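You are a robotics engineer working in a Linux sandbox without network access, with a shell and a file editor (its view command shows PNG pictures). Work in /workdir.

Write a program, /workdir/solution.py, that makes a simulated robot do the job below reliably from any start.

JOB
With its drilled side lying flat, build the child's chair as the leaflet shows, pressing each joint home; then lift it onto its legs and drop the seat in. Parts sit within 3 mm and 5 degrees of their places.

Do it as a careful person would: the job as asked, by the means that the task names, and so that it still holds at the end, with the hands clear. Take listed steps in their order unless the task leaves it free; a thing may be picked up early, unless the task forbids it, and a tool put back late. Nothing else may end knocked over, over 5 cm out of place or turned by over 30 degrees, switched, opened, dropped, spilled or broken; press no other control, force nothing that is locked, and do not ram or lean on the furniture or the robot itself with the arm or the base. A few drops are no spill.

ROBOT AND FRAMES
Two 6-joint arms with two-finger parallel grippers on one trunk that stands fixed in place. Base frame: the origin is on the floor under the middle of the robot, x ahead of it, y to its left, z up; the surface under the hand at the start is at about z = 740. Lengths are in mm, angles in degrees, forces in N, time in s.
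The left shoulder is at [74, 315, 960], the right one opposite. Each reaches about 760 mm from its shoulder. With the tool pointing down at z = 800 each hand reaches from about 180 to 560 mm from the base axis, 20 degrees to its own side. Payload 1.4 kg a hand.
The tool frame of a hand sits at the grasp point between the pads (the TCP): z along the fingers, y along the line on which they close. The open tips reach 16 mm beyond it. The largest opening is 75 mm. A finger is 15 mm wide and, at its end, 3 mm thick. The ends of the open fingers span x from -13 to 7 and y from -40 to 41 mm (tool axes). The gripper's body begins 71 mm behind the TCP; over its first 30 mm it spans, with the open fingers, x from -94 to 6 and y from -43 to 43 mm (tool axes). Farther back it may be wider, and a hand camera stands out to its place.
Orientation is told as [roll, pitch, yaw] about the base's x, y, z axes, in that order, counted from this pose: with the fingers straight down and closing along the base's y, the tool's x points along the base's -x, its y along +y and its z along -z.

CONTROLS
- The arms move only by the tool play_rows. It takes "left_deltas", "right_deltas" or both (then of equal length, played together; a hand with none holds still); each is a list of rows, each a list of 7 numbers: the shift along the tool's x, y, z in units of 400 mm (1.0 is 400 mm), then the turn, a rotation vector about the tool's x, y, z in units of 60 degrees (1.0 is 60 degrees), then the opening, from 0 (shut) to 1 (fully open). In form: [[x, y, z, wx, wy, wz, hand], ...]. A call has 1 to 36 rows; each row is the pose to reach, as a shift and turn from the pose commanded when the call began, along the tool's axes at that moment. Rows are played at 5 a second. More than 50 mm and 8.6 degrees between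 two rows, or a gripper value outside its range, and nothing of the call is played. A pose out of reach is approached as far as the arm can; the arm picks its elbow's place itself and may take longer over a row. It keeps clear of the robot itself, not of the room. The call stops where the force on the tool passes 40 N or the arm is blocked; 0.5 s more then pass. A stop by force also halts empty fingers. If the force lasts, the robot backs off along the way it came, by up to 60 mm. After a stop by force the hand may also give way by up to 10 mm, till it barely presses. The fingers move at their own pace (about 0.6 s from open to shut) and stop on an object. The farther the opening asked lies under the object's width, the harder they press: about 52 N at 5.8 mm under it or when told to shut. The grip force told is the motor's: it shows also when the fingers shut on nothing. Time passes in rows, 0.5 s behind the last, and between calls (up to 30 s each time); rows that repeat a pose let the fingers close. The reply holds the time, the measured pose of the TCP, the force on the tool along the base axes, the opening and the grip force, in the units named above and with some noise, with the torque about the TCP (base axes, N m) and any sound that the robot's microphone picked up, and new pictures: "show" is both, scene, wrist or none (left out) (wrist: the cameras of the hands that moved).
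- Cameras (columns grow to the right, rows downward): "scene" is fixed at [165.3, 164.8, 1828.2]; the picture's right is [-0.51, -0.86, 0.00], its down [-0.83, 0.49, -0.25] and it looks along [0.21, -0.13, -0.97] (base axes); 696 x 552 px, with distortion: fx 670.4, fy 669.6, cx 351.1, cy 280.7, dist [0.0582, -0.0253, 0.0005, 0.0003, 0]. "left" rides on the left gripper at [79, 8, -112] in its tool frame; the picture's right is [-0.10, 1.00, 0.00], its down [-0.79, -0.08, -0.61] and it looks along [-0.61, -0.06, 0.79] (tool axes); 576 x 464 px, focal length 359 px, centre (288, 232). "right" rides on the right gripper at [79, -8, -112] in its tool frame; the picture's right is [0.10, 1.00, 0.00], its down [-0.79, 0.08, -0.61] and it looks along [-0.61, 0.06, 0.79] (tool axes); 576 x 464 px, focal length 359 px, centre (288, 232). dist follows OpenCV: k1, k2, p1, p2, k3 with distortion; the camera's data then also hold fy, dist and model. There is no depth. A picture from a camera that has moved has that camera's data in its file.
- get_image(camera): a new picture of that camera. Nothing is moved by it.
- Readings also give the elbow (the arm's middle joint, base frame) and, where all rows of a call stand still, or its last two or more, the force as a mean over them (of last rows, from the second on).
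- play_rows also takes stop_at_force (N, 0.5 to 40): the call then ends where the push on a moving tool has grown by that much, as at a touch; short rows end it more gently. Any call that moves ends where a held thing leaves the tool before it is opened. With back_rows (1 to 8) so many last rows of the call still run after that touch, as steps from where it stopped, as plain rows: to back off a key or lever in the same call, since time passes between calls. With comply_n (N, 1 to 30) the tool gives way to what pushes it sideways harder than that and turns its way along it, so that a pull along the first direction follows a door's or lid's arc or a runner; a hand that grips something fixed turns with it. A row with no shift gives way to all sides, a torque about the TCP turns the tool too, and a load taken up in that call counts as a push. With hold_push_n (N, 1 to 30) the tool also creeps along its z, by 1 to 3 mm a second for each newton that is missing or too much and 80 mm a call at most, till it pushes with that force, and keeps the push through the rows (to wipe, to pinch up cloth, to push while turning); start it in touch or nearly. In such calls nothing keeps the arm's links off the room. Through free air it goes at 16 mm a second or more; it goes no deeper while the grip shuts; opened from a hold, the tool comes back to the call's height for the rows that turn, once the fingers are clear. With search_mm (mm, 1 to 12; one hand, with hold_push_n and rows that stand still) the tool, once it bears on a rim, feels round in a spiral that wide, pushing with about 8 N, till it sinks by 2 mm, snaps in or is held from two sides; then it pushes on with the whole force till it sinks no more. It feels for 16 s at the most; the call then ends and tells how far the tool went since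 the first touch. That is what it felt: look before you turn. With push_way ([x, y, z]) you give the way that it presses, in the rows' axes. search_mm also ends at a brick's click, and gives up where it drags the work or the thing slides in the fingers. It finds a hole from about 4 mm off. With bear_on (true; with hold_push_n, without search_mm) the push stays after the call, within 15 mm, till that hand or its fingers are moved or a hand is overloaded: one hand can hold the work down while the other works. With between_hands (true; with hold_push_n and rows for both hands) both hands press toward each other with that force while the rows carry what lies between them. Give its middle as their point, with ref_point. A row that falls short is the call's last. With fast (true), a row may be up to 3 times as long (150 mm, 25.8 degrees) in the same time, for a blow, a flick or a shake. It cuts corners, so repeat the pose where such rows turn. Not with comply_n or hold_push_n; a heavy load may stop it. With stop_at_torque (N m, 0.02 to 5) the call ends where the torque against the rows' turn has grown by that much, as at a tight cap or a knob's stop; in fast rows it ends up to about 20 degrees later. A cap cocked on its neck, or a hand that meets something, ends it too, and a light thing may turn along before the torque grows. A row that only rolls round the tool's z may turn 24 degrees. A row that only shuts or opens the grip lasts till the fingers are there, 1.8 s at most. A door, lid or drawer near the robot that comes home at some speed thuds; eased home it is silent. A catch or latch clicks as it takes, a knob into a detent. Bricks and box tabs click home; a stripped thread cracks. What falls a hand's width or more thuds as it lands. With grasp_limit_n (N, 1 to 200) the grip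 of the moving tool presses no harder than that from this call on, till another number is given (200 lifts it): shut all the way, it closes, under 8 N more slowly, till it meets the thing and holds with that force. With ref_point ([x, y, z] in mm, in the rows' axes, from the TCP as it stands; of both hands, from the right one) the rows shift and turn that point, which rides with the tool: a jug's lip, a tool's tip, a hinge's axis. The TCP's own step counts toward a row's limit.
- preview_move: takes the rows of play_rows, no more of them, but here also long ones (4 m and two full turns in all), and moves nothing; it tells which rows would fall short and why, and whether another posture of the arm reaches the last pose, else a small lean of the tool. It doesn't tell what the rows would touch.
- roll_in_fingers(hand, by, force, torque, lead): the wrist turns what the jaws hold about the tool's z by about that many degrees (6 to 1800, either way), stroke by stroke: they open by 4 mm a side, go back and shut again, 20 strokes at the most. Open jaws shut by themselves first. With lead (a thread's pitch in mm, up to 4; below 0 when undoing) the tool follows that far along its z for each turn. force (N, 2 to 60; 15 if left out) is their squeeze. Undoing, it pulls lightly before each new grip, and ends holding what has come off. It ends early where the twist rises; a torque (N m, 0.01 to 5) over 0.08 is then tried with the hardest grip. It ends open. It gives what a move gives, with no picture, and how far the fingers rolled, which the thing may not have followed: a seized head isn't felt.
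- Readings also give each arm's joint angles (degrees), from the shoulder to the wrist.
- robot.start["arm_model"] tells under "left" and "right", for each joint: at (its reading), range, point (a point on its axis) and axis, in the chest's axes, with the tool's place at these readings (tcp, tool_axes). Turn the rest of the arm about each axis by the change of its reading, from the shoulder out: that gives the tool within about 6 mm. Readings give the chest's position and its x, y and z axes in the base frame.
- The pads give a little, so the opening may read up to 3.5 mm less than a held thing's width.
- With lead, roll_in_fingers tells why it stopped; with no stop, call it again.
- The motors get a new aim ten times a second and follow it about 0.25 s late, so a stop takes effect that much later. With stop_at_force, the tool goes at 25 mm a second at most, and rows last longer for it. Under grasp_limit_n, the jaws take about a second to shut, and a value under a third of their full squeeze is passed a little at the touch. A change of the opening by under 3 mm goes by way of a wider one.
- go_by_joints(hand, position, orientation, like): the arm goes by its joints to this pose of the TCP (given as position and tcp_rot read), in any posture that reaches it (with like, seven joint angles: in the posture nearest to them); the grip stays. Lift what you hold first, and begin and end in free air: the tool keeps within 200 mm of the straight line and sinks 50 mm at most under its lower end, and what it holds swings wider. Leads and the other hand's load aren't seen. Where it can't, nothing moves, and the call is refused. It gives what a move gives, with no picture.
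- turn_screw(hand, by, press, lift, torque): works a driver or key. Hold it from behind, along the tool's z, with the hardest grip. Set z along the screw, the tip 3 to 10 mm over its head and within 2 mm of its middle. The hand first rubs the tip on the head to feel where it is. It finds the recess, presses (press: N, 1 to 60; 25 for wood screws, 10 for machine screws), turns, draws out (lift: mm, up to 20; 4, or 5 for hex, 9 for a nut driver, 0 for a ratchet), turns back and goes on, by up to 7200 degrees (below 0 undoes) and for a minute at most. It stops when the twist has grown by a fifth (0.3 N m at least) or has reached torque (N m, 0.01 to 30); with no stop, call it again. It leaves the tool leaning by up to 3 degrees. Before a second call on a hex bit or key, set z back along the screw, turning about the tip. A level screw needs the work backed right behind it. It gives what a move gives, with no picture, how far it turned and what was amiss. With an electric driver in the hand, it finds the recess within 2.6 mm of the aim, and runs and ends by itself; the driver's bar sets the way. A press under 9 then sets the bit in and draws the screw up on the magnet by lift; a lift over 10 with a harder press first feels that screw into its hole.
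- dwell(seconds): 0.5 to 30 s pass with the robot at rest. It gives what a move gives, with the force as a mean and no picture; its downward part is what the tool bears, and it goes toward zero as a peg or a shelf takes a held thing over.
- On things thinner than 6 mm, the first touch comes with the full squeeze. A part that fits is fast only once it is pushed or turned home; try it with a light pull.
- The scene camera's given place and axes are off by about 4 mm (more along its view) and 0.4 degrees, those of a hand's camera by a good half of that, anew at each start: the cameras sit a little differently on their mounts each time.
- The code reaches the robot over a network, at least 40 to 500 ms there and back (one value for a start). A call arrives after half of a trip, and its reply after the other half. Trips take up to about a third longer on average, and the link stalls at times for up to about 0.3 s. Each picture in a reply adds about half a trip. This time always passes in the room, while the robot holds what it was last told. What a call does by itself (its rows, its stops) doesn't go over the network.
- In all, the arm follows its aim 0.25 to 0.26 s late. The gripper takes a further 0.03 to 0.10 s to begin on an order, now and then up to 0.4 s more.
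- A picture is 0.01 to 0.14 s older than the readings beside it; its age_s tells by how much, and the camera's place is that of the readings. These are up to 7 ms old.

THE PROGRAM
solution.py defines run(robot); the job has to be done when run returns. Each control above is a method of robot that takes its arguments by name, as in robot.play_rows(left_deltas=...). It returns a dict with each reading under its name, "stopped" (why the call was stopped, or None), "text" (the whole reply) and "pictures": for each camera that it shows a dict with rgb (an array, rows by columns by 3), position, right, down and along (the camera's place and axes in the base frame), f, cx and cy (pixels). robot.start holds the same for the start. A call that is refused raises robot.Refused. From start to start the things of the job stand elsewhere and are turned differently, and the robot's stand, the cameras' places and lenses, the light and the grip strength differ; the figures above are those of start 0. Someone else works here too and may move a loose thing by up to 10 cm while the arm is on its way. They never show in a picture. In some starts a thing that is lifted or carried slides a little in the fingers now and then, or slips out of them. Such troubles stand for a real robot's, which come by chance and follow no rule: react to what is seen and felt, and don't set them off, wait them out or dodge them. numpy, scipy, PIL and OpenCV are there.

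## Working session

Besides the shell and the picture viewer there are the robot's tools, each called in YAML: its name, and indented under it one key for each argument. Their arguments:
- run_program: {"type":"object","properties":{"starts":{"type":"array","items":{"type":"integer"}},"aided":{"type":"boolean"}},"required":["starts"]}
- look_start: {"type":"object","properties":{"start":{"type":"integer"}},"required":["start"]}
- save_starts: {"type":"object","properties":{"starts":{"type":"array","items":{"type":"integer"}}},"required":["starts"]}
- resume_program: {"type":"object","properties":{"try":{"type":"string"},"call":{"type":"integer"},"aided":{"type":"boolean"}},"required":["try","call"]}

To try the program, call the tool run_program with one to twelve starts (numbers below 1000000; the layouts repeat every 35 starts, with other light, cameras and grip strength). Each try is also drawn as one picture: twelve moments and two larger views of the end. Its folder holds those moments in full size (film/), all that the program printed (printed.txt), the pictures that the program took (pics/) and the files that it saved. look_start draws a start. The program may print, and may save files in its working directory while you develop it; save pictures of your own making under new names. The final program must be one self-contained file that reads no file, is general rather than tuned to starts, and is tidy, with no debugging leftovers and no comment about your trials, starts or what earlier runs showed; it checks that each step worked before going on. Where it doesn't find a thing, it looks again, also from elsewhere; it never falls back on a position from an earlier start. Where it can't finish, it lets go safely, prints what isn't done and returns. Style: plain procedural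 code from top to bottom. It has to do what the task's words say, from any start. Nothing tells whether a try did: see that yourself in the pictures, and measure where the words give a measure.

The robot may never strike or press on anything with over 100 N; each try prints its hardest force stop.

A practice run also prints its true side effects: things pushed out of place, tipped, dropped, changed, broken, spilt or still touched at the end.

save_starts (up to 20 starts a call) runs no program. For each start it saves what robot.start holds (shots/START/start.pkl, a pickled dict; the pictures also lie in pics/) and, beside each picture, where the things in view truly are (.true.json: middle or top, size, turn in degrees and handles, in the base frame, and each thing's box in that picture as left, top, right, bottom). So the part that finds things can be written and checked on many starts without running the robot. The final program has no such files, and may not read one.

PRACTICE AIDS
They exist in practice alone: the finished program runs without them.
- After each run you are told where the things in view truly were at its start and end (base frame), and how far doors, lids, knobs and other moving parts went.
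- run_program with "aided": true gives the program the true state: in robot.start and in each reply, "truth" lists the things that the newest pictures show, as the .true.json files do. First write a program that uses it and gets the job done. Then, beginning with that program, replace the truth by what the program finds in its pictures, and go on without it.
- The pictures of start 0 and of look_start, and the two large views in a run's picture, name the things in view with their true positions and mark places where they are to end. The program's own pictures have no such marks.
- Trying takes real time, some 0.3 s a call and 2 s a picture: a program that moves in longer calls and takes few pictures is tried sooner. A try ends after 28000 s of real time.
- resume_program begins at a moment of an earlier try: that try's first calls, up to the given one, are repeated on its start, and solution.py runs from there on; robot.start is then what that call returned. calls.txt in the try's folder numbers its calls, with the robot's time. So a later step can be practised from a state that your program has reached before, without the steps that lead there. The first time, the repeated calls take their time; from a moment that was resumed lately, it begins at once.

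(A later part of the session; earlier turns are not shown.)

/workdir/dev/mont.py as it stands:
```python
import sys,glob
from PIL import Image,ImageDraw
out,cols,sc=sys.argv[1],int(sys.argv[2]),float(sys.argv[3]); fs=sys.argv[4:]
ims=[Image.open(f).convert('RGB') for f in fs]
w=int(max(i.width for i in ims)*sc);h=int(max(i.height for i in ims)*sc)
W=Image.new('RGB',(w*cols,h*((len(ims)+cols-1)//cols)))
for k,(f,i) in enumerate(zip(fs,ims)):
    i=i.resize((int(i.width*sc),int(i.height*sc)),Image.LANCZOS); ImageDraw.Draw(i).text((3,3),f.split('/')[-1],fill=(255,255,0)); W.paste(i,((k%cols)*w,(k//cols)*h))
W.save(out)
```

run_program:
  starts: [0,4,8,16,21,24,27,30,31,15,3,11]
  aided: true

```text
start 0: the program ran to its end; ended at 35 s after 9 calls; force stops 0; side effects: none; picture: runs/009_start0/film.png
truly, at the start (base frame, mm): left side frame middle [422.0, 3.0, 749.0], turned -87.0 degrees; chair dowel middle [449.0, 378.0, 765.0], turned -90.0 degrees; chair dowel middle [449.0, 346.0, 765.0], turned -90.0 degrees; chair dowel middle [449.0, 314.0, 765.0], turned -90.0 degrees; chair dowel middle [449.0, 282.0, 765.0], turned -90.0 degrees; chair dowel middle [494.0, 378.0, 765.0], turned -90.0 degrees; chair dowel middle [494.0, 346.0, 765.0], turned -90.0 degrees; chair dowel middle [494.0, 314.0, 765.0], turned -90.0 degrees; chair dowel middle [494.0, 282.0, 765.0], turned -90.0 degrees; chair dowel middle [539.0, 378.0, 765.0], turned -90.0 degrees; chair dowel middle [539.0, 346.0, 765.0], turned -90.0 degrees; chair dowel middle [539.0, 314.0, 765.0], turned -90.0 degrees; chair dowel middle [539.0, 282.0, 765.0], turned -90.0 degrees; drop-in seat middle [575.0, -280.0, 797.0], turned -90.0 degrees; pine seat rail middle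 [303.0, -159.0, 758.0], turned -93.0 degrees; pine seat rail middle [302.0, -206.0, 758.0], turned -87.0 degrees
truly, at the end (base frame, mm): left side frame middle [422.0, 3.0, 749.0], turned -87.0 degrees; chair dowel middle [449.0, 378.0, 765.0], turned -90.0 degrees; chair dowel middle [449.0, 346.0, 765.0], turned -90.0 degrees; chair dowel middle [449.0, 314.0, 765.0], turned -90.0 degrees; chair dowel middle [449.0, 282.0, 765.0], turned -90.0 degrees; chair dowel middle [494.0, 378.0, 765.0], turned -90.0 degrees; chair dowel middle [494.0, 346.0, 765.0], turned -90.0 degrees; chair dowel middle [494.0, 314.0, 765.0], turned -90.0 degrees; chair dowel middle [494.0, 282.0, 765.0], turned -90.0 degrees; chair dowel middle [539.0, 378.0, 765.0], turned -90.0 degrees; chair dowel middle [539.0, 346.0, 765.0], turned -90.0 degrees; chair dowel middle [539.0, 314.0, 765.0], turned -90.0 degrees; chair dowel middle [539.0, 282.0, 765.0], turned -90.0 degrees; drop-in seat middle [575.0, -280.0, 797.0], turned -90.0 degrees; pine seat rail middle [303.0, -159.0, 758.0], turned -93.0 degrees; pine seat rail middle [302.0, -206.0, 758.0], turned -87.0 degrees

start 4: the program ran to its end; ended at 34 s after 9 calls; force stops 0; side effects: none; picture: runs/009_start4/film.png
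truly, at the start (base frame, mm): left side frame middle [447.0, -108.0, 749.0], turned -93.0 degrees; chair dowel middle [499.0, 214.0, 765.0], turned -90.0 degrees; chair dowel middle [499.0, 182.0, 765.0], turned -90.0 degrees; chair dowel middle [544.0, 246.0, 765.0], turned -90.0 degrees; chair dowel middle [544.0, 214.0, 765.0], turned -90.0 degrees; chair dowel middle [544.0, 182.0, 765.0], turned -90.0 degrees; chair dowel middle [589.0, 278.0, 765.0], turned -90.0 degrees; chair dowel middle [589.0, 246.0, 765.0], turned -90.0 degrees; chair dowel middle [589.0, 214.0, 765.0], turned -90.0 degrees; chair dowel middle [589.0, 182.0, 765.0], turned -90.0 degrees; drop-in seat middle [625.0, -380.0, 797.0], turned -90.0 degrees; pine seat rail middle [369.0, -257.0, 758.0], turned -87.0 degrees; pine seat rail middle [376.0, -304.0, 758.0], turned -87.0 degrees; thin stretcher middle [370.0, -354.0, 749.0], turned -91.0 degrees; thin stretcher middle [368.0, -403.0, 749.0], turned -90.0 degrees; wide back rail middle [342.0, -441.0, 764.0], turned -89.0 degrees
truly, at the end (base frame, mm): left side frame middle [447.0, -108.0, 749.0], turned -93.0 degrees; chair dowel middle [499.0, 278.0, 765.0], turned -90.0 degrees; chair dowel middle [499.0, 246.0, 765.0], turned -90.0 degrees; chair dowel middle [499.0, 214.0, 765.0], turned -90.0 degrees; chair dowel middle [499.0, 182.0, 765.0], turned -90.0 degrees; chair dowel middle [544.0, 278.0, 765.0], turned -90.0 degrees; chair dowel middle [544.0, 246.0, 765.0], turned -90.0 degrees; chair dowel middle [544.0, 214.0, 765.0], turned -90.0 degrees; chair dowel middle [544.0, 182.0, 765.0], turned -90.0 degrees; chair dowel middle [589.0, 278.0, 765.0], turned -90.0 degrees; chair dowel middle [589.0, 246.0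, 765.0], turned -90.0 degrees; chair dowel middle [589.0, 214.0, 765.0], turned -90.0 degrees; chair dowel middle [589.0, 182.0, 765.0], turned -90.0 degrees; drop-in seat middle [625.0, -380.0, 797.0], turned -90.0 degrees; pine seat rail middle [369.0, -257.0, 758.0], turned -87.0 degrees; pine seat rail middle [376.0, -304.0, 758.0], turned -87.0 degrees

start 8: the program ran to its end; ended at 34 s after 9 calls; force stops 0; side effects: none; picture: runs/009_start8/film.png
truly, at the start (base frame, mm): left side frame middle [441.0, -137.0, 749.0], turned -97.0 degrees; chair dowel middle [499.0, 228.0, 765.0], turned -90.0 degrees; chair dowel middle [499.0, 196.0, 765.0], turned -90.0 degrees; chair dowel middle [499.0, 164.0, 765.0], turned -90.0 degrees; chair dowel middle [499.0, 132.0, 765.0], turned -90.0 degrees; chair dowel middle [544.0, 228.0, 765.0], turned -90.0 degrees; chair dowel middle [544.0, 196.0, 765.0], turned -90.0 degrees; chair dowel middle [544.0, 164.0, 765.0], turned -90.0 degrees; chair dowel middle [544.0, 132.0, 765.0], turned -90.0 degrees; chair dowel middle [589.0, 228.0, 765.0], turned -90.0 degrees; chair dowel middle [589.0, 196.0, 765.0], turned -90.0 degrees; chair dowel middle [589.0, 164.0, 765.0], turned -90.0 degrees; chair dowel middle [589.0, 132.0, 765.0], turned -90.0 degrees; drop-in seat middle [625.0, -430.0, 797.0], turned -90.0 degrees; pine seat rail middle [343.0, -305.0, 758.0], turned -90.0 degrees; pine seat rail middle [359.0, -365.0, 758.0], turned -91.0 degrees
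truly, at the end (base frame, mm): left side frame middle [441.0, -137.0, 749.0], turned -97.0 degrees; chair dowel middle [499.0, 132.0, 765.0], turned -90.0 degrees; chair dowel middle [544.0, 196.0, 765.0], turned -90.0 degrees; chair dowel middle [544.0, 164.0, 765.0], turned -90.0 degrees; chair dowel middle [544.0, 132.0, 765.0], turned -90.0 degrees; chair dowel middle [589.0, 228.0, 765.0], turned -90.0 degrees; chair dowel middle [589.0, 196.0, 765.0], turned -90.0 degrees; chair dowel middle [589.0, 164.0, 765.0], turned -90.0 degrees; chair dowel middle [589.0, 132.0, 765.0], turned -90.0 degrees; drop-in seat middle [625.0, -430.0, 797.0], turned -90.0 degrees; pine seat rail middle [343.0, -305.0, 758.0], turned -90.0 degrees; pine seat rail middle [359.0, -365.0, 758.0], turned -91.0 degrees; thin stretcher middle [327.0, -407.0, 749.0], turned -90.0 degrees; thin stretcher middle [364.0, -451.0, 749.0], turned -90.0 degrees; wide back rail middle [378.0, -497.0, 764.0], turned -96.0 degrees; wide back rail middle [372.0, -599.0, 764.0], turned -79.0 degrees

start 16: the program ran to its end; ended at 37 s after 9 calls; force stops 0; side effects: none; picture: runs/009_start16/film.png
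truly, at the start (base frame, mm): left side frame middle [492.0, 56.0, 749.0], turned -92.0 degrees; chair dowel middle [549.0, 428.0, 765.0], turned -90.0 degrees; chair dowel middle [549.0, 396.0, 765.0], turned -90.0 degrees; chair dowel middle [549.0, 364.0, 765.0], turned -90.0 degrees; chair dowel middle [549.0, 332.0, 765.0], turned -90.0 degrees; chair dowel middle [594.0, 428.0, 765.0], turned -90.0 degrees; chair dowel middle [594.0, 396.0, 765.0], turned -90.0 degrees; chair dowel middle [594.0, 364.0, 765.0], turned -90.0 degrees; chair dowel middle [594.0, 332.0, 765.0], turned -90.0 degrees; chair dowel middle [639.0, 428.0, 765.0], turned -90.0 degrees; chair dowel middle [639.0, 396.0, 765.0], turned -90.0 degrees; chair dowel middle [639.0, 364.0, 765.0], turned -90.0 degrees; chair dowel middle [639.0, 332.0, 765.0], turned -90.0 degrees; drop-in seat middle [675.0, -230.0, 797.0], turned -90.0 degrees; pine seat rail middle [416.0, -108.0, 758.0], turned -91.0 degrees; pine seat rail middle [414.0, -153.0, 758.0], turned -90.0 degrees
truly, at the end (base frame, mm): left side frame middle [492.0, 56.0, 749.0], turned -92.0 degrees; chair dowel middle [549.0, 428.0, 765.0], turned -90.0 degrees; chair dowel middle [549.0, 396.0, 765.0], turned -90.0 degrees; chair dowel middle [549.0, 364.0, 765.0], turned -90.0 degrees; chair dowel middle [549.0, 332.0, 765.0], turned -90.0 degrees; chair dowel middle [594.0, 428.0, 765.0], turned -90.0 degrees; chair dowel middle [594.0, 396.0, 765.0], turned -90.0 degrees; chair dowel middle [594.0, 364.0, 765.0], turned -90.0 degrees; chair dowel middle [594.0, 332.0, 765.0], turned -90.0 degrees; chair dowel middle [639.0, 428.0, 765.0], turned -90.0 degrees; chair dowel middle [639.0, 396.0, 765.0], turned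 -90.0 degrees; chair dowel middle [639.0, 364.0, 765.0], turned -90.0 degrees; chair dowel middle [639.0, 332.0, 765.0], turned -90.0 degrees; drop-in seat middle [675.0, -230.0, 797.0], turned -90.0 degrees; pine seat rail middle [416.0, -108.0, 758.0], turned -91.0 degrees; pine seat rail middle [414.0, -153.0, 758.0], turned -90.0 degrees

start 21: the program ran to its end; ended at 36 s after 9 calls; force stops 0; side effects: none; picture: runs/009_start21/film.png
truly, at the start (base frame, mm): left side frame middle [405.0, 70.0, 749.0], turned -89.0 degrees; chair dowel middle [449.0, 428.0, 765.0], turned -90.0 degrees; chair dowel middle [449.0, 396.0, 765.0], turned -90.0 degrees; chair dowel middle [449.0, 364.0, 765.0], turned -90.0 degrees; chair dowel middle [449.0, 332.0, 765.0], turned -90.0 degrees; chair dowel middle [494.0, 428.0, 765.0], turned -90.0 degrees; chair dowel middle [494.0, 396.0, 765.0], turned -90.0 degrees; chair dowel middle [494.0, 364.0, 765.0], turned -90.0 degrees; chair dowel middle [494.0, 332.0, 765.0], turned -90.0 degrees; chair dowel middle [539.0, 428.0, 765.0], turned -90.0 degrees; chair dowel middle [539.0, 396.0, 765.0], turned -90.0 degrees; chair dowel middle [539.0, 364.0, 765.0], turned -90.0 degrees; chair dowel middle [539.0, 332.0, 765.0], turned -90.0 degrees; drop-in seat middle [575.0, -230.0, 797.0], turned -90.0 degrees; pine seat rail middle [313.0, -76.0, 758.0], turned -90.0 degrees; pine seat rail middle [276.0, -145.0, 758.0], turned -91.0 degrees
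truly, at the end (base frame, mm): left side frame middle [405.0, 70.0, 749.0], turned -89.0 degrees; chair dowel middle [449.0, 428.0, 765.0], turned -90.0 degrees; chair dowel middle [449.0, 396.0, 765.0], turned -90.0 degrees; chair dowel middle [449.0, 364.0, 765.0], turned -90.0 degrees; chair dowel middle [449.0, 332.0, 765.0], turned -90.0 degrees; chair dowel middle [494.0, 428.0, 765.0], turned -90.0 degrees; chair dowel middle [494.0, 396.0, 765.0], turned -90.0 degrees; chair dowel middle [494.0, 364.0, 765.0], turned -90.0 degrees; chair dowel middle [494.0, 332.0, 765.0], turned -90.0 degrees; chair dowel middle [539.0, 428.0, 765.0], turned -90.0 degrees; chair dowel middle [539.0, 396.0, 765.0], turned -90.0 degrees; chair dowel middle [539.0, 364.0, 765.0], turned -90.0 degrees; chair dowel middle [539.0, 332.0, 765.0], turned -90.0 degrees; drop-in seat middle [575.0, -230.0, 797.0], turned -90.0 degrees; pine seat rail middle [313.0, -76.0, 758.0], turned -90.0 degrees; pine seat rail middle [276.0, -145.0, 758.0], turned -91.0 degrees

start 24: the program ran to its end; ended at 36 s after 9 calls; force stops 0; side effects: none; picture: runs/009_start24/film.png
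truly, at the start (base frame, mm): left side frame middle [373.0, -1.0, 749.0], turned 94.0 degrees; chair dowel middle [449.0, 378.0, 765.0], turned -90.0 degrees; chair dowel middle [449.0, 346.0, 765.0], turned -90.0 degrees; chair dowel middle [449.0, 314.0, 765.0], turned -90.0 degrees; chair dowel middle [449.0, 282.0, 765.0], turned -90.0 degrees; chair dowel middle [494.0, 378.0, 765.0], turned -90.0 degrees; chair dowel middle [494.0, 346.0, 765.0], turned -90.0 degrees; chair dowel middle [494.0, 314.0, 765.0], turned -90.0 degrees; chair dowel middle [494.0, 282.0, 765.0], turned -90.0 degrees; chair dowel middle [539.0, 378.0, 765.0], turned -90.0 degrees; chair dowel middle [539.0, 346.0, 765.0], turned -90.0 degrees; chair dowel middle [539.0, 314.0, 765.0], turned -90.0 degrees; chair dowel middle [539.0, 282.0, 765.0], turned -90.0 degrees; drop-in seat middle [575.0, -280.0, 797.0], turned -90.0 degrees; pine seat rail middle [315.0, -164.0, 758.0], turned -93.0 degrees; pine seat rail middle [288.0, -209.0, 758.0], turned -93.0 degrees
truly, at the end (base frame, mm): left side frame middle [373.0, -1.0, 749.0], turned 94.0 degrees; chair dowel middle [449.0, 378.0, 765.0], turned -90.0 degrees; chair dowel middle [449.0, 346.0, 765.0], turned -90.0 degrees; chair dowel middle [449.0, 314.0, 765.0], turned -90.0 degrees; chair dowel middle [449.0, 282.0, 765.0], turned -90.0 degrees; chair dowel middle [494.0, 378.0, 765.0], turned -90.0 degrees; chair dowel middle [494.0, 346.0, 765.0], turned -90.0 degrees; chair dowel middle [494.0, 314.0, 765.0], turned -90.0 degrees; chair dowel middle [494.0, 282.0, 765.0], turned -90.0 degrees; chair dowel middle [539.0, 378.0, 765.0], turned -90.0 degrees; chair dowel middle [539.0, 346.0, 765.0], turned -90.0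 degrees; chair dowel middle [539.0, 314.0, 765.0], turned -90.0 degrees; chair dowel middle [539.0, 282.0, 765.0], turned -90.0 degrees; drop-in seat middle [575.0, -280.0, 797.0], turned -90.0 degrees; pine seat rail middle [315.0, -164.0, 758.0], turned -93.0 degrees; pine seat rail middle [288.0, -209.0, 758.0], turned -93.0 degrees

start 27: the program ran to its end; ended at 35 s after 9 calls; force stops 0; side effects: none; picture: runs/009_start27/film.png
truly, at the start (base frame, mm): left side frame middle [420.0, -55.0, 749.0], turned -93.0 degrees; chair dowel middle [449.0, 328.0, 765.0], turned -90.0 degrees; chair dowel middle [449.0, 296.0, 765.0], turned -90.0 degrees; chair dowel middle [449.0, 264.0, 765.0], turned -90.0 degrees; chair dowel middle [449.0, 232.0, 765.0], turned -90.0 degrees; chair dowel middle [494.0, 328.0, 765.0], turned -90.0 degrees; chair dowel middle [494.0, 296.0, 765.0], turned -90.0 degrees; chair dowel middle [494.0, 264.0, 765.0], turned -90.0 degrees; chair dowel middle [494.0, 232.0, 765.0], turned -90.0 degrees; chair dowel middle [539.0, 328.0, 765.0], turned -90.0 degrees; chair dowel middle [539.0, 296.0, 765.0], turned -90.0 degrees; chair dowel middle [539.0, 264.0, 765.0], turned -90.0 degrees; chair dowel middle [539.0, 232.0, 765.0], turned -90.0 degrees; drop-in seat middle [575.0, -330.0, 797.0], turned -90.0 degrees; pine seat rail middle [319.0, -204.0, 758.0], turned -89.0 degrees; pine seat rail middle [309.0, -252.0, 758.0], turned -87.0 degrees
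truly, at the end (base frame, mm): left side frame middle [420.0, -55.0, 749.0], turned -93.0 degrees; chair dowel middle [449.0, 328.0, 765.0], turned -90.0 degrees; chair dowel middle [449.0, 296.0, 765.0], turned -90.0 degrees; chair dowel middle [449.0, 264.0, 765.0], turned -90.0 degrees; chair dowel middle [449.0, 232.0, 765.0], turned -90.0 degrees; chair dowel middle [494.0, 328.0, 765.0], turned -90.0 degrees; chair dowel middle [494.0, 296.0, 765.0], turned -90.0 degrees; chair dowel middle [494.0, 264.0, 765.0], turned -90.0 degrees; chair dowel middle [494.0, 232.0, 765.0], turned -90.0 degrees; chair dowel middle [539.0, 328.0, 765.0], turned -90.0 degrees; chair dowel middle [539.0, 296.0, 765.0], turned -90.0 degrees; chair dowel middle [539.0, 264.0, 765.0], turned -90.0 degrees; chair dowel middle [539.0, 232.0, 765.0], turned -90.0 degrees; drop-in seat middle [575.0, -330.0, 797.0], turned -90.0 degrees; pine seat rail middle [319.0, -204.0, 758.0], turned -89.0 degrees; pine seat rail middle [309.0, -252.0, 758.0], turned -87.0 degrees

start 30: the program ran to its end; ended at 38 s after 9 calls; force stops 0; side effects: none; picture: runs/009_start30/film.png
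truly, at the start (base frame, mm): left side frame middle [370.0, -132.0, 749.0], turned -90.0 degrees; chair dowel middle [449.0, 228.0, 765.0], turned -90.0 degrees; chair dowel middle [449.0, 196.0, 765.0], turned -90.0 degrees; chair dowel middle [449.0, 164.0, 765.0], turned -90.0 degrees; chair dowel middle [449.0, 132.0, 765.0], turned -90.0 degrees; chair dowel middle [494.0, 228.0, 765.0], turned -90.0 degrees; chair dowel middle [494.0, 196.0, 765.0], turned -90.0 degrees; chair dowel middle [494.0, 164.0, 765.0], turned -90.0 degrees; chair dowel middle [494.0, 132.0, 765.0], turned -90.0 degrees; chair dowel middle [539.0, 228.0, 765.0], turned -90.0 degrees; chair dowel middle [539.0, 196.0, 765.0], turned -90.0 degrees; chair dowel middle [539.0, 164.0, 765.0], turned -90.0 degrees; chair dowel middle [539.0, 132.0, 765.0], turned -90.0 degrees; drop-in seat middle [575.0, -430.0, 797.0], turned -90.0 degrees; pine seat rail middle [305.0, -288.0, 758.0], turned -86.0 degrees; pine seat rail middle [333.0, -342.0, 758.0], turned -86.0 degrees
truly, at the end (base frame, mm): left side frame middle [370.0, -132.0, 749.0], turned -90.0 degrees; chair dowel middle [449.0, 228.0, 765.0], turned -90.0 degrees; chair dowel middle [449.0, 196.0, 765.0], turned -90.0 degrees; chair dowel middle [449.0, 164.0, 765.0], turned -90.0 degrees; chair dowel middle [449.0, 132.0, 765.0], turned -90.0 degrees; chair dowel middle [494.0, 228.0, 765.0], turned -90.0 degrees; chair dowel middle [494.0, 196.0, 765.0], turned -90.0 degrees; chair dowel middle [494.0, 164.0, 765.0], turned -90.0 degrees; chair dowel middle [494.0, 132.0, 765.0], turned -90.0 degrees; chair dowel middle [539.0, 228.0, 765.0], turned -90.0 degrees; chair dowel middle [539.0, 196.0, 765.0], turned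 -90.0 degrees; chair dowel middle [539.0, 164.0, 765.0], turned -90.0 degrees; chair dowel middle [539.0, 132.0, 765.0], turned -90.0 degrees; drop-in seat middle [575.0, -430.0, 797.0], turned -90.0 degrees; pine seat rail middle [305.0, -288.0, 758.0], turned -86.0 degrees; pine seat rail middle [333.0, -342.0, 758.0], turned -86.0 degrees

start 31: the program ran to its end; ended at 34 s after 9 calls; force stops 0; side effects: none; picture: runs/009_start31/film.png
truly, at the start (base frame, mm): left side frame middle [494.0, -159.0, 749.0], turned -89.0 degrees; chair dowel middle [549.0, 228.0, 765.0], turned -90.0 degrees; chair dowel middle [549.0, 196.0, 765.0], turned -90.0 degrees; chair dowel middle [549.0, 164.0, 765.0], turned -90.0 degrees; chair dowel middle [549.0, 132.0, 765.0], turned -90.0 degrees; chair dowel middle [594.0, 228.0, 765.0], turned -90.0 degrees; chair dowel middle [594.0, 196.0, 765.0], turned -90.0 degrees; chair dowel middle [594.0, 164.0, 765.0], turned -90.0 degrees; chair dowel middle [594.0, 132.0, 765.0], turned -90.0 degrees; chair dowel middle [639.0, 228.0, 765.0], turned -90.0 degrees; chair dowel middle [639.0, 196.0, 765.0], turned -90.0 degrees; chair dowel middle [639.0, 164.0, 765.0], turned -90.0 degrees; chair dowel middle [639.0, 132.0, 765.0], turned -90.0 degrees; drop-in seat middle [675.0, -430.0, 797.0], turned -90.0 degrees; pine seat rail middle [418.0, -310.0, 758.0], turned -85.0 degrees; pine seat rail middle [414.0, -353.0, 758.0], turned -90.0 degrees
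truly, at the end (base frame, mm): left side frame middle [494.0, -159.0, 749.0], turned -89.0 degrees; chair dowel middle [549.0, 196.0, 765.0], turned -90.0 degrees; chair dowel middle [549.0, 164.0, 765.0], turned -90.0 degrees; chair dowel middle [549.0, 132.0, 765.0], turned -90.0 degrees; chair dowel middle [594.0, 228.0, 765.0], turned -90.0 degrees; chair dowel middle [594.0, 196.0, 765.0], turned -90.0 degrees; chair dowel middle [594.0, 164.0, 765.0], turned -90.0 degrees; chair dowel middle [594.0, 132.0, 765.0], turned -90.0 degrees; chair dowel middle [639.0, 228.0, 765.0], turned -90.0 degrees; chair dowel middle [639.0, 196.0, 765.0], turned -90.0 degrees; chair dowel middle [639.0, 164.0, 765.0], turned -90.0 degrees; chair dowel middle [639.0, 132.0, 765.0], turned -90.0 degrees; drop-in seat middle [675.0, -430.0, 797.0], turned -90.0 degrees; pine seat rail middle [418.0, -310.0, 758.0], turned -85.0 degrees; pine seat rail middle [414.0, -353.0, 758.0], turned -90.0 degrees; thin stretcher middle [416.0, -404.0, 749.0], turned -83.0 degrees

start 15: the program ran to its end; ended at 36 s after 9 calls; force stops 0; side effects: none; picture: runs/009_start15/film.png
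truly, at the start (base frame, mm): left side frame middle [519.0, -75.0, 749.0], turned -89.0 degrees; chair dowel middle [549.0, 278.0, 765.0], turned -90.0 degrees; chair dowel middle [549.0, 246.0, 765.0], turned -90.0 degrees; chair dowel middle [549.0, 214.0, 765.0], turned -90.0 degrees; chair dowel middle [549.0, 182.0, 765.0], turned -90.0 degrees; chair dowel middle [594.0, 278.0, 765.0], turned -90.0 degrees; chair dowel middle [594.0, 246.0, 765.0], turned -90.0 degrees; chair dowel middle [594.0, 214.0, 765.0], turned -90.0 degrees; chair dowel middle [594.0, 182.0, 765.0], turned -90.0 degrees; chair dowel middle [639.0, 278.0, 765.0], turned -90.0 degrees; chair dowel middle [639.0, 246.0, 765.0], turned -90.0 degrees; chair dowel middle [639.0, 214.0, 765.0], turned -90.0 degrees; chair dowel middle [639.0, 182.0, 765.0], turned -90.0 degrees; drop-in seat middle [675.0, -380.0, 797.0], turned -90.0 degrees; pine seat rail middle [424.0, -239.0, 758.0], turned -98.0 degrees; pine seat rail middle [434.0, -307.0, 758.0], turned -96.0 degrees
truly, at the end (base frame, mm): left side frame middle [519.0, -75.0, 749.0], turned -89.0 degrees; chair dowel middle [549.0, 278.0, 765.0], turned -90.0 degrees; chair dowel middle [549.0, 246.0, 765.0], turned -90.0 degrees; chair dowel middle [549.0, 182.0, 765.0], turned -90.0 degrees; chair dowel middle [594.0, 278.0, 765.0], turned -90.0 degrees; chair dowel middle [594.0, 246.0, 765.0], turned -90.0 degrees; chair dowel middle [594.0, 214.0, 765.0], turned -90.0 degrees; chair dowel middle [594.0, 182.0, 765.0], turned -90.0 degrees; chair dowel middle [639.0, 278.0, 765.0], turned -90.0 degrees; chair dowel middle [639.0, 246.0, 765.0], turned -90.0 degrees; chair dowel middle [639.0, 214.0, 765.0], turned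 -90.0 degrees; chair dowel middle [639.0, 182.0, 765.0], turned -90.0 degrees; drop-in seat middle [675.0, -380.0, 797.0], turned -90.0 degrees; pine seat rail middle [424.0, -239.0, 758.0], turned -98.0 degrees; pine seat rail middle [434.0, -307.0, 758.0], turned -96.0 degrees; thin stretcher middle [465.0, -358.0, 749.0], turned -89.0 degrees

start 3: the program ran to its end; ended at 38 s after 9 calls; force stops 0; side effects: none; picture: runs/009_start3/film.png
truly, at the start (base frame, mm): left side frame middle [510.0, -42.0, 749.0], turned -95.0 degrees; chair dowel middle [549.0, 328.0, 765.0], turned -90.0 degrees; chair dowel middle [549.0, 296.0, 765.0], turned -90.0 degrees; chair dowel middle [549.0, 264.0, 765.0], turned -90.0 degrees; chair dowel middle [549.0, 232.0, 765.0], turned -90.0 degrees; chair dowel middle [594.0, 328.0, 765.0], turned -90.0 degrees; chair dowel middle [594.0, 296.0, 765.0], turned -90.0 degrees; chair dowel middle [594.0, 264.0, 765.0], turned -90.0 degrees; chair dowel middle [594.0, 232.0, 765.0], turned -90.0 degrees; chair dowel middle [639.0, 328.0, 765.0], turned -90.0 degrees; chair dowel middle [639.0, 296.0, 765.0], turned -90.0 degrees; chair dowel middle [639.0, 264.0, 765.0], turned -90.0 degrees; chair dowel middle [639.0, 232.0, 765.0], turned -90.0 degrees; drop-in seat middle [675.0, -330.0, 797.0], turned -90.0 degrees; pine seat rail middle [414.0, -204.0, 758.0], turned -90.0 degrees; pine seat rail middle [418.0, -255.0, 758.0], turned -93.0 degrees
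truly, at the end (base frame, mm): left side frame middle [510.0, -42.0, 749.0], turned -95.0 degrees; chair dowel middle [549.0, 328.0, 765.0], turned -90.0 degrees; chair dowel middle [549.0, 296.0, 765.0], turned -90.0 degrees; chair dowel middle [549.0, 264.0, 765.0], turned -90.0 degrees; chair dowel middle [549.0, 232.0, 765.0], turned -90.0 degrees; chair dowel middle [594.0, 328.0, 765.0], turned -90.0 degrees; chair dowel middle [594.0, 296.0, 765.0], turned -90.0 degrees; chair dowel middle [594.0, 264.0, 765.0], turned -90.0 degrees; chair dowel middle [594.0, 232.0, 765.0], turned -90.0 degrees; chair dowel middle [639.0, 328.0, 765.0], turned -90.0 degrees; chair dowel middle [639.0, 296.0, 765.0], turned -90.0 degrees; chair dowel middle [639.0, 264.0, 765.0], turned -90.0 degrees; chair dowel middle [639.0, 232.0, 765.0], turned -90.0 degrees; drop-in seat middle [675.0, -330.0, 797.0], turned -90.0 degrees; pine seat rail middle [414.0, -204.0, 758.0], turned -90.0 degrees; pine seat rail middle [418.0, -255.0, 758.0], turned -93.0 degrees

start 11: the program ran to its end; ended at 35 s after 9 calls; force stops 0; side effects: none; picture: runs/009_start11/film.png
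truly, at the start (base frame, mm): left side frame middle [375.0, 37.0, 749.0], turned -90.0 degrees; chair dowel middle [449.0, 428.0, 765.0], turned -90.0 degrees; chair dowel middle [449.0, 396.0, 765.0], turned -90.0 degrees; chair dowel middle [449.0, 364.0, 765.0], turned -90.0 degrees; chair dowel middle [449.0, 332.0, 765.0], turned -90.0 degrees; chair dowel middle [494.0, 428.0, 765.0], turned -90.0 degrees; chair dowel middle [494.0, 396.0, 765.0], turned -90.0 degrees; chair dowel middle [494.0, 364.0, 765.0], turned -90.0 degrees; chair dowel middle [494.0, 332.0, 765.0], turned -90.0 degrees; chair dowel middle [539.0, 428.0, 765.0], turned -90.0 degrees; chair dowel middle [539.0, 396.0, 765.0], turned -90.0 degrees; chair dowel middle [539.0, 364.0, 765.0], turned -90.0 degrees; chair dowel middle [539.0, 332.0, 765.0], turned -90.0 degrees; drop-in seat middle [575.0, -230.0, 797.0], turned -90.0 degrees; pine seat rail middle [278.0, -109.0, 758.0], turned -89.0 degrees; pine seat rail middle [319.0, -161.0, 758.0], turned -91.0 degrees
truly, at the end (base frame, mm): left side frame middle [375.0, 37.0, 749.0], turned -90.0 degrees; chair dowel middle [494.0, 428.0, 765.0], turned -90.0 degrees; chair dowel middle [494.0, 396.0, 765.0], turned -90.0 degrees; chair dowel middle [539.0, 428.0, 765.0], turned -90.0 degrees; chair dowel middle [539.0, 396.0, 765.0], turned -90.0 degrees; chair dowel middle [539.0, 364.0, 765.0], turned -90.0 degrees; chair dowel middle [539.0, 332.0, 765.0], turned -90.0 degrees; drop-in seat middle [575.0, -230.0, 797.0], turned -90.0 degrees; pine seat rail middle [278.0, -109.0, 758.0], turned -89.0 degrees; pine seat rail middle [319.0, -161.0, 758.0], turned -91.0 degrees; thin stretcher middle [314.0, -202.0,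 749.0], turned -90.0 degrees; thin stretcher middle [367.0, -239.0, 749.0], turned -91.0 degrees; wide back rail middle [313.0, -311.0, 764.0], turned -92.0 degrees; wide back rail middle [286.0, -382.0, 764.0], turned -102.0 degrees; right side frame middle [378.0, 306.0, 749.0], turned -94.0 degrees; chair leaflet middle [744.0, 142.0, 873.0], turned -91.0 degrees
```

```bash
cd /workdir; ls runs; tail -n 20 runs/*_start31/notes.txt; grep -h wall runs/009*/notes.txt; df -h . | tail -1; du -sh runs
```

```text
003_start0
004_start0
004_start5
005_start0
006_start0
007_start0
008_start0
009_start0
009_start11
009_start15
009_start16
009_start21
009_start24
009_start27
009_start3
009_start30
009_start31
009_start4
009_start8
[7s c3] [array([ 0.12,  0.55, -0.64,  0.89,  0.57,  0.32]), array([0.29, 0.03, 0.02, 0.45, 0.64, 0.18])]
[9s c4] [array([ 0.08,  0.1 , -0.89,  0.69,  0.7 , -0.02]), array([ 0.43, -0.26,  0.11,  0.14,  0.42,  0.13])]
[13s c5] [array([-0.1 ,  0.13, -1.16,  0.33,  0.52,  0.09]), array([ 0.08,  0.19, -0.46,  0.01,  0.26, -0.38])]
[18s c6] [array([ 0.75, -0.13, -0.29,  0.41,  0.93,  0.4 ]), array([ 1.08,  0.07, -0.27,  0.18,  0.69,  1.07])]
[25s c7] [array([ 0.11, -0.22, -0.6 ,  0.52,  0.69,  0.55]), array([-0.09,  0.42, -0.98,  0.39,  0.16,  0.22])]
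[30s c8] [array([ 0.61,  0.27, -0.7 ,  0.42,  1.2 , -0.2 ]), array([ 0.51, -0.05, -0.04,  0.09,  0.5 ,  0.01])]
[34s c9] [array([ 0.15, -0.14, -0.94,  0.66,  0.57,  0.37]), array([-0.15, -0.04, -0.19, -0.33, -0.43, -0.06])]
[34s c9] wall 32.04 cpu 0.84
[34s c9] CHECKPOINT end
[35s c9] wall 31.78 cpu 0.98
[35s c9] wall 28.79 cpu 0.94
[36s c9] wall 32.71 cpu 0.97
[36s c9] wall 28.94 cpu 0.8
[36s c9] wall 31.88 cpu 1.01
[36s c9] wall 27.3 cpu 0.77
[35s c9] wall 28.48 cpu 0.87
[38s c9] wall 30.88 cpu 1.02
[37s c9] wall 33.24 cpu 1.0
[34s c9] wall 32.04 cpu 0.84
[34s c9] wall 25.75 cpu 1.09
[34s c9] wall 32.56 cpu 1.01
/dev/vda        252G  2.1G   80G   3% /
529M	runs
```

```bash
cd /workdir; ls runs/009_start24/pics/*.png | tr '\n' ' '; python3 dev/mont.py v/m.png 5 0.6 $(ls runs/009_start24/pics/*.png | tail -15)
```

```text
runs/009_start24/pics/000_left.png runs/009_start24/pics/000_right.png runs/009_start24/pics/000_scene.png runs/009_start24/pics/002_scene.png runs/009_start24/pics/003_left.png runs/009_start24/pics/003_right.png runs/009_start24/pics/004_left.png runs/009_start24/pics/004_right.png runs/009_start24/pics/006_left.png runs/009_start24/pics/006_right.png runs/009_start24/pics/007_left.png runs/009_start24/pics/007_right.png runs/009_start24/pics/009_left.png runs/009_start24/pics/009_right.png runs/009_start24/pics/011_left.png runs/009_start24/pics/011_right.png runs/009_start24/pics/013_left.png runs/009_start24/pics/013_right.png 
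```

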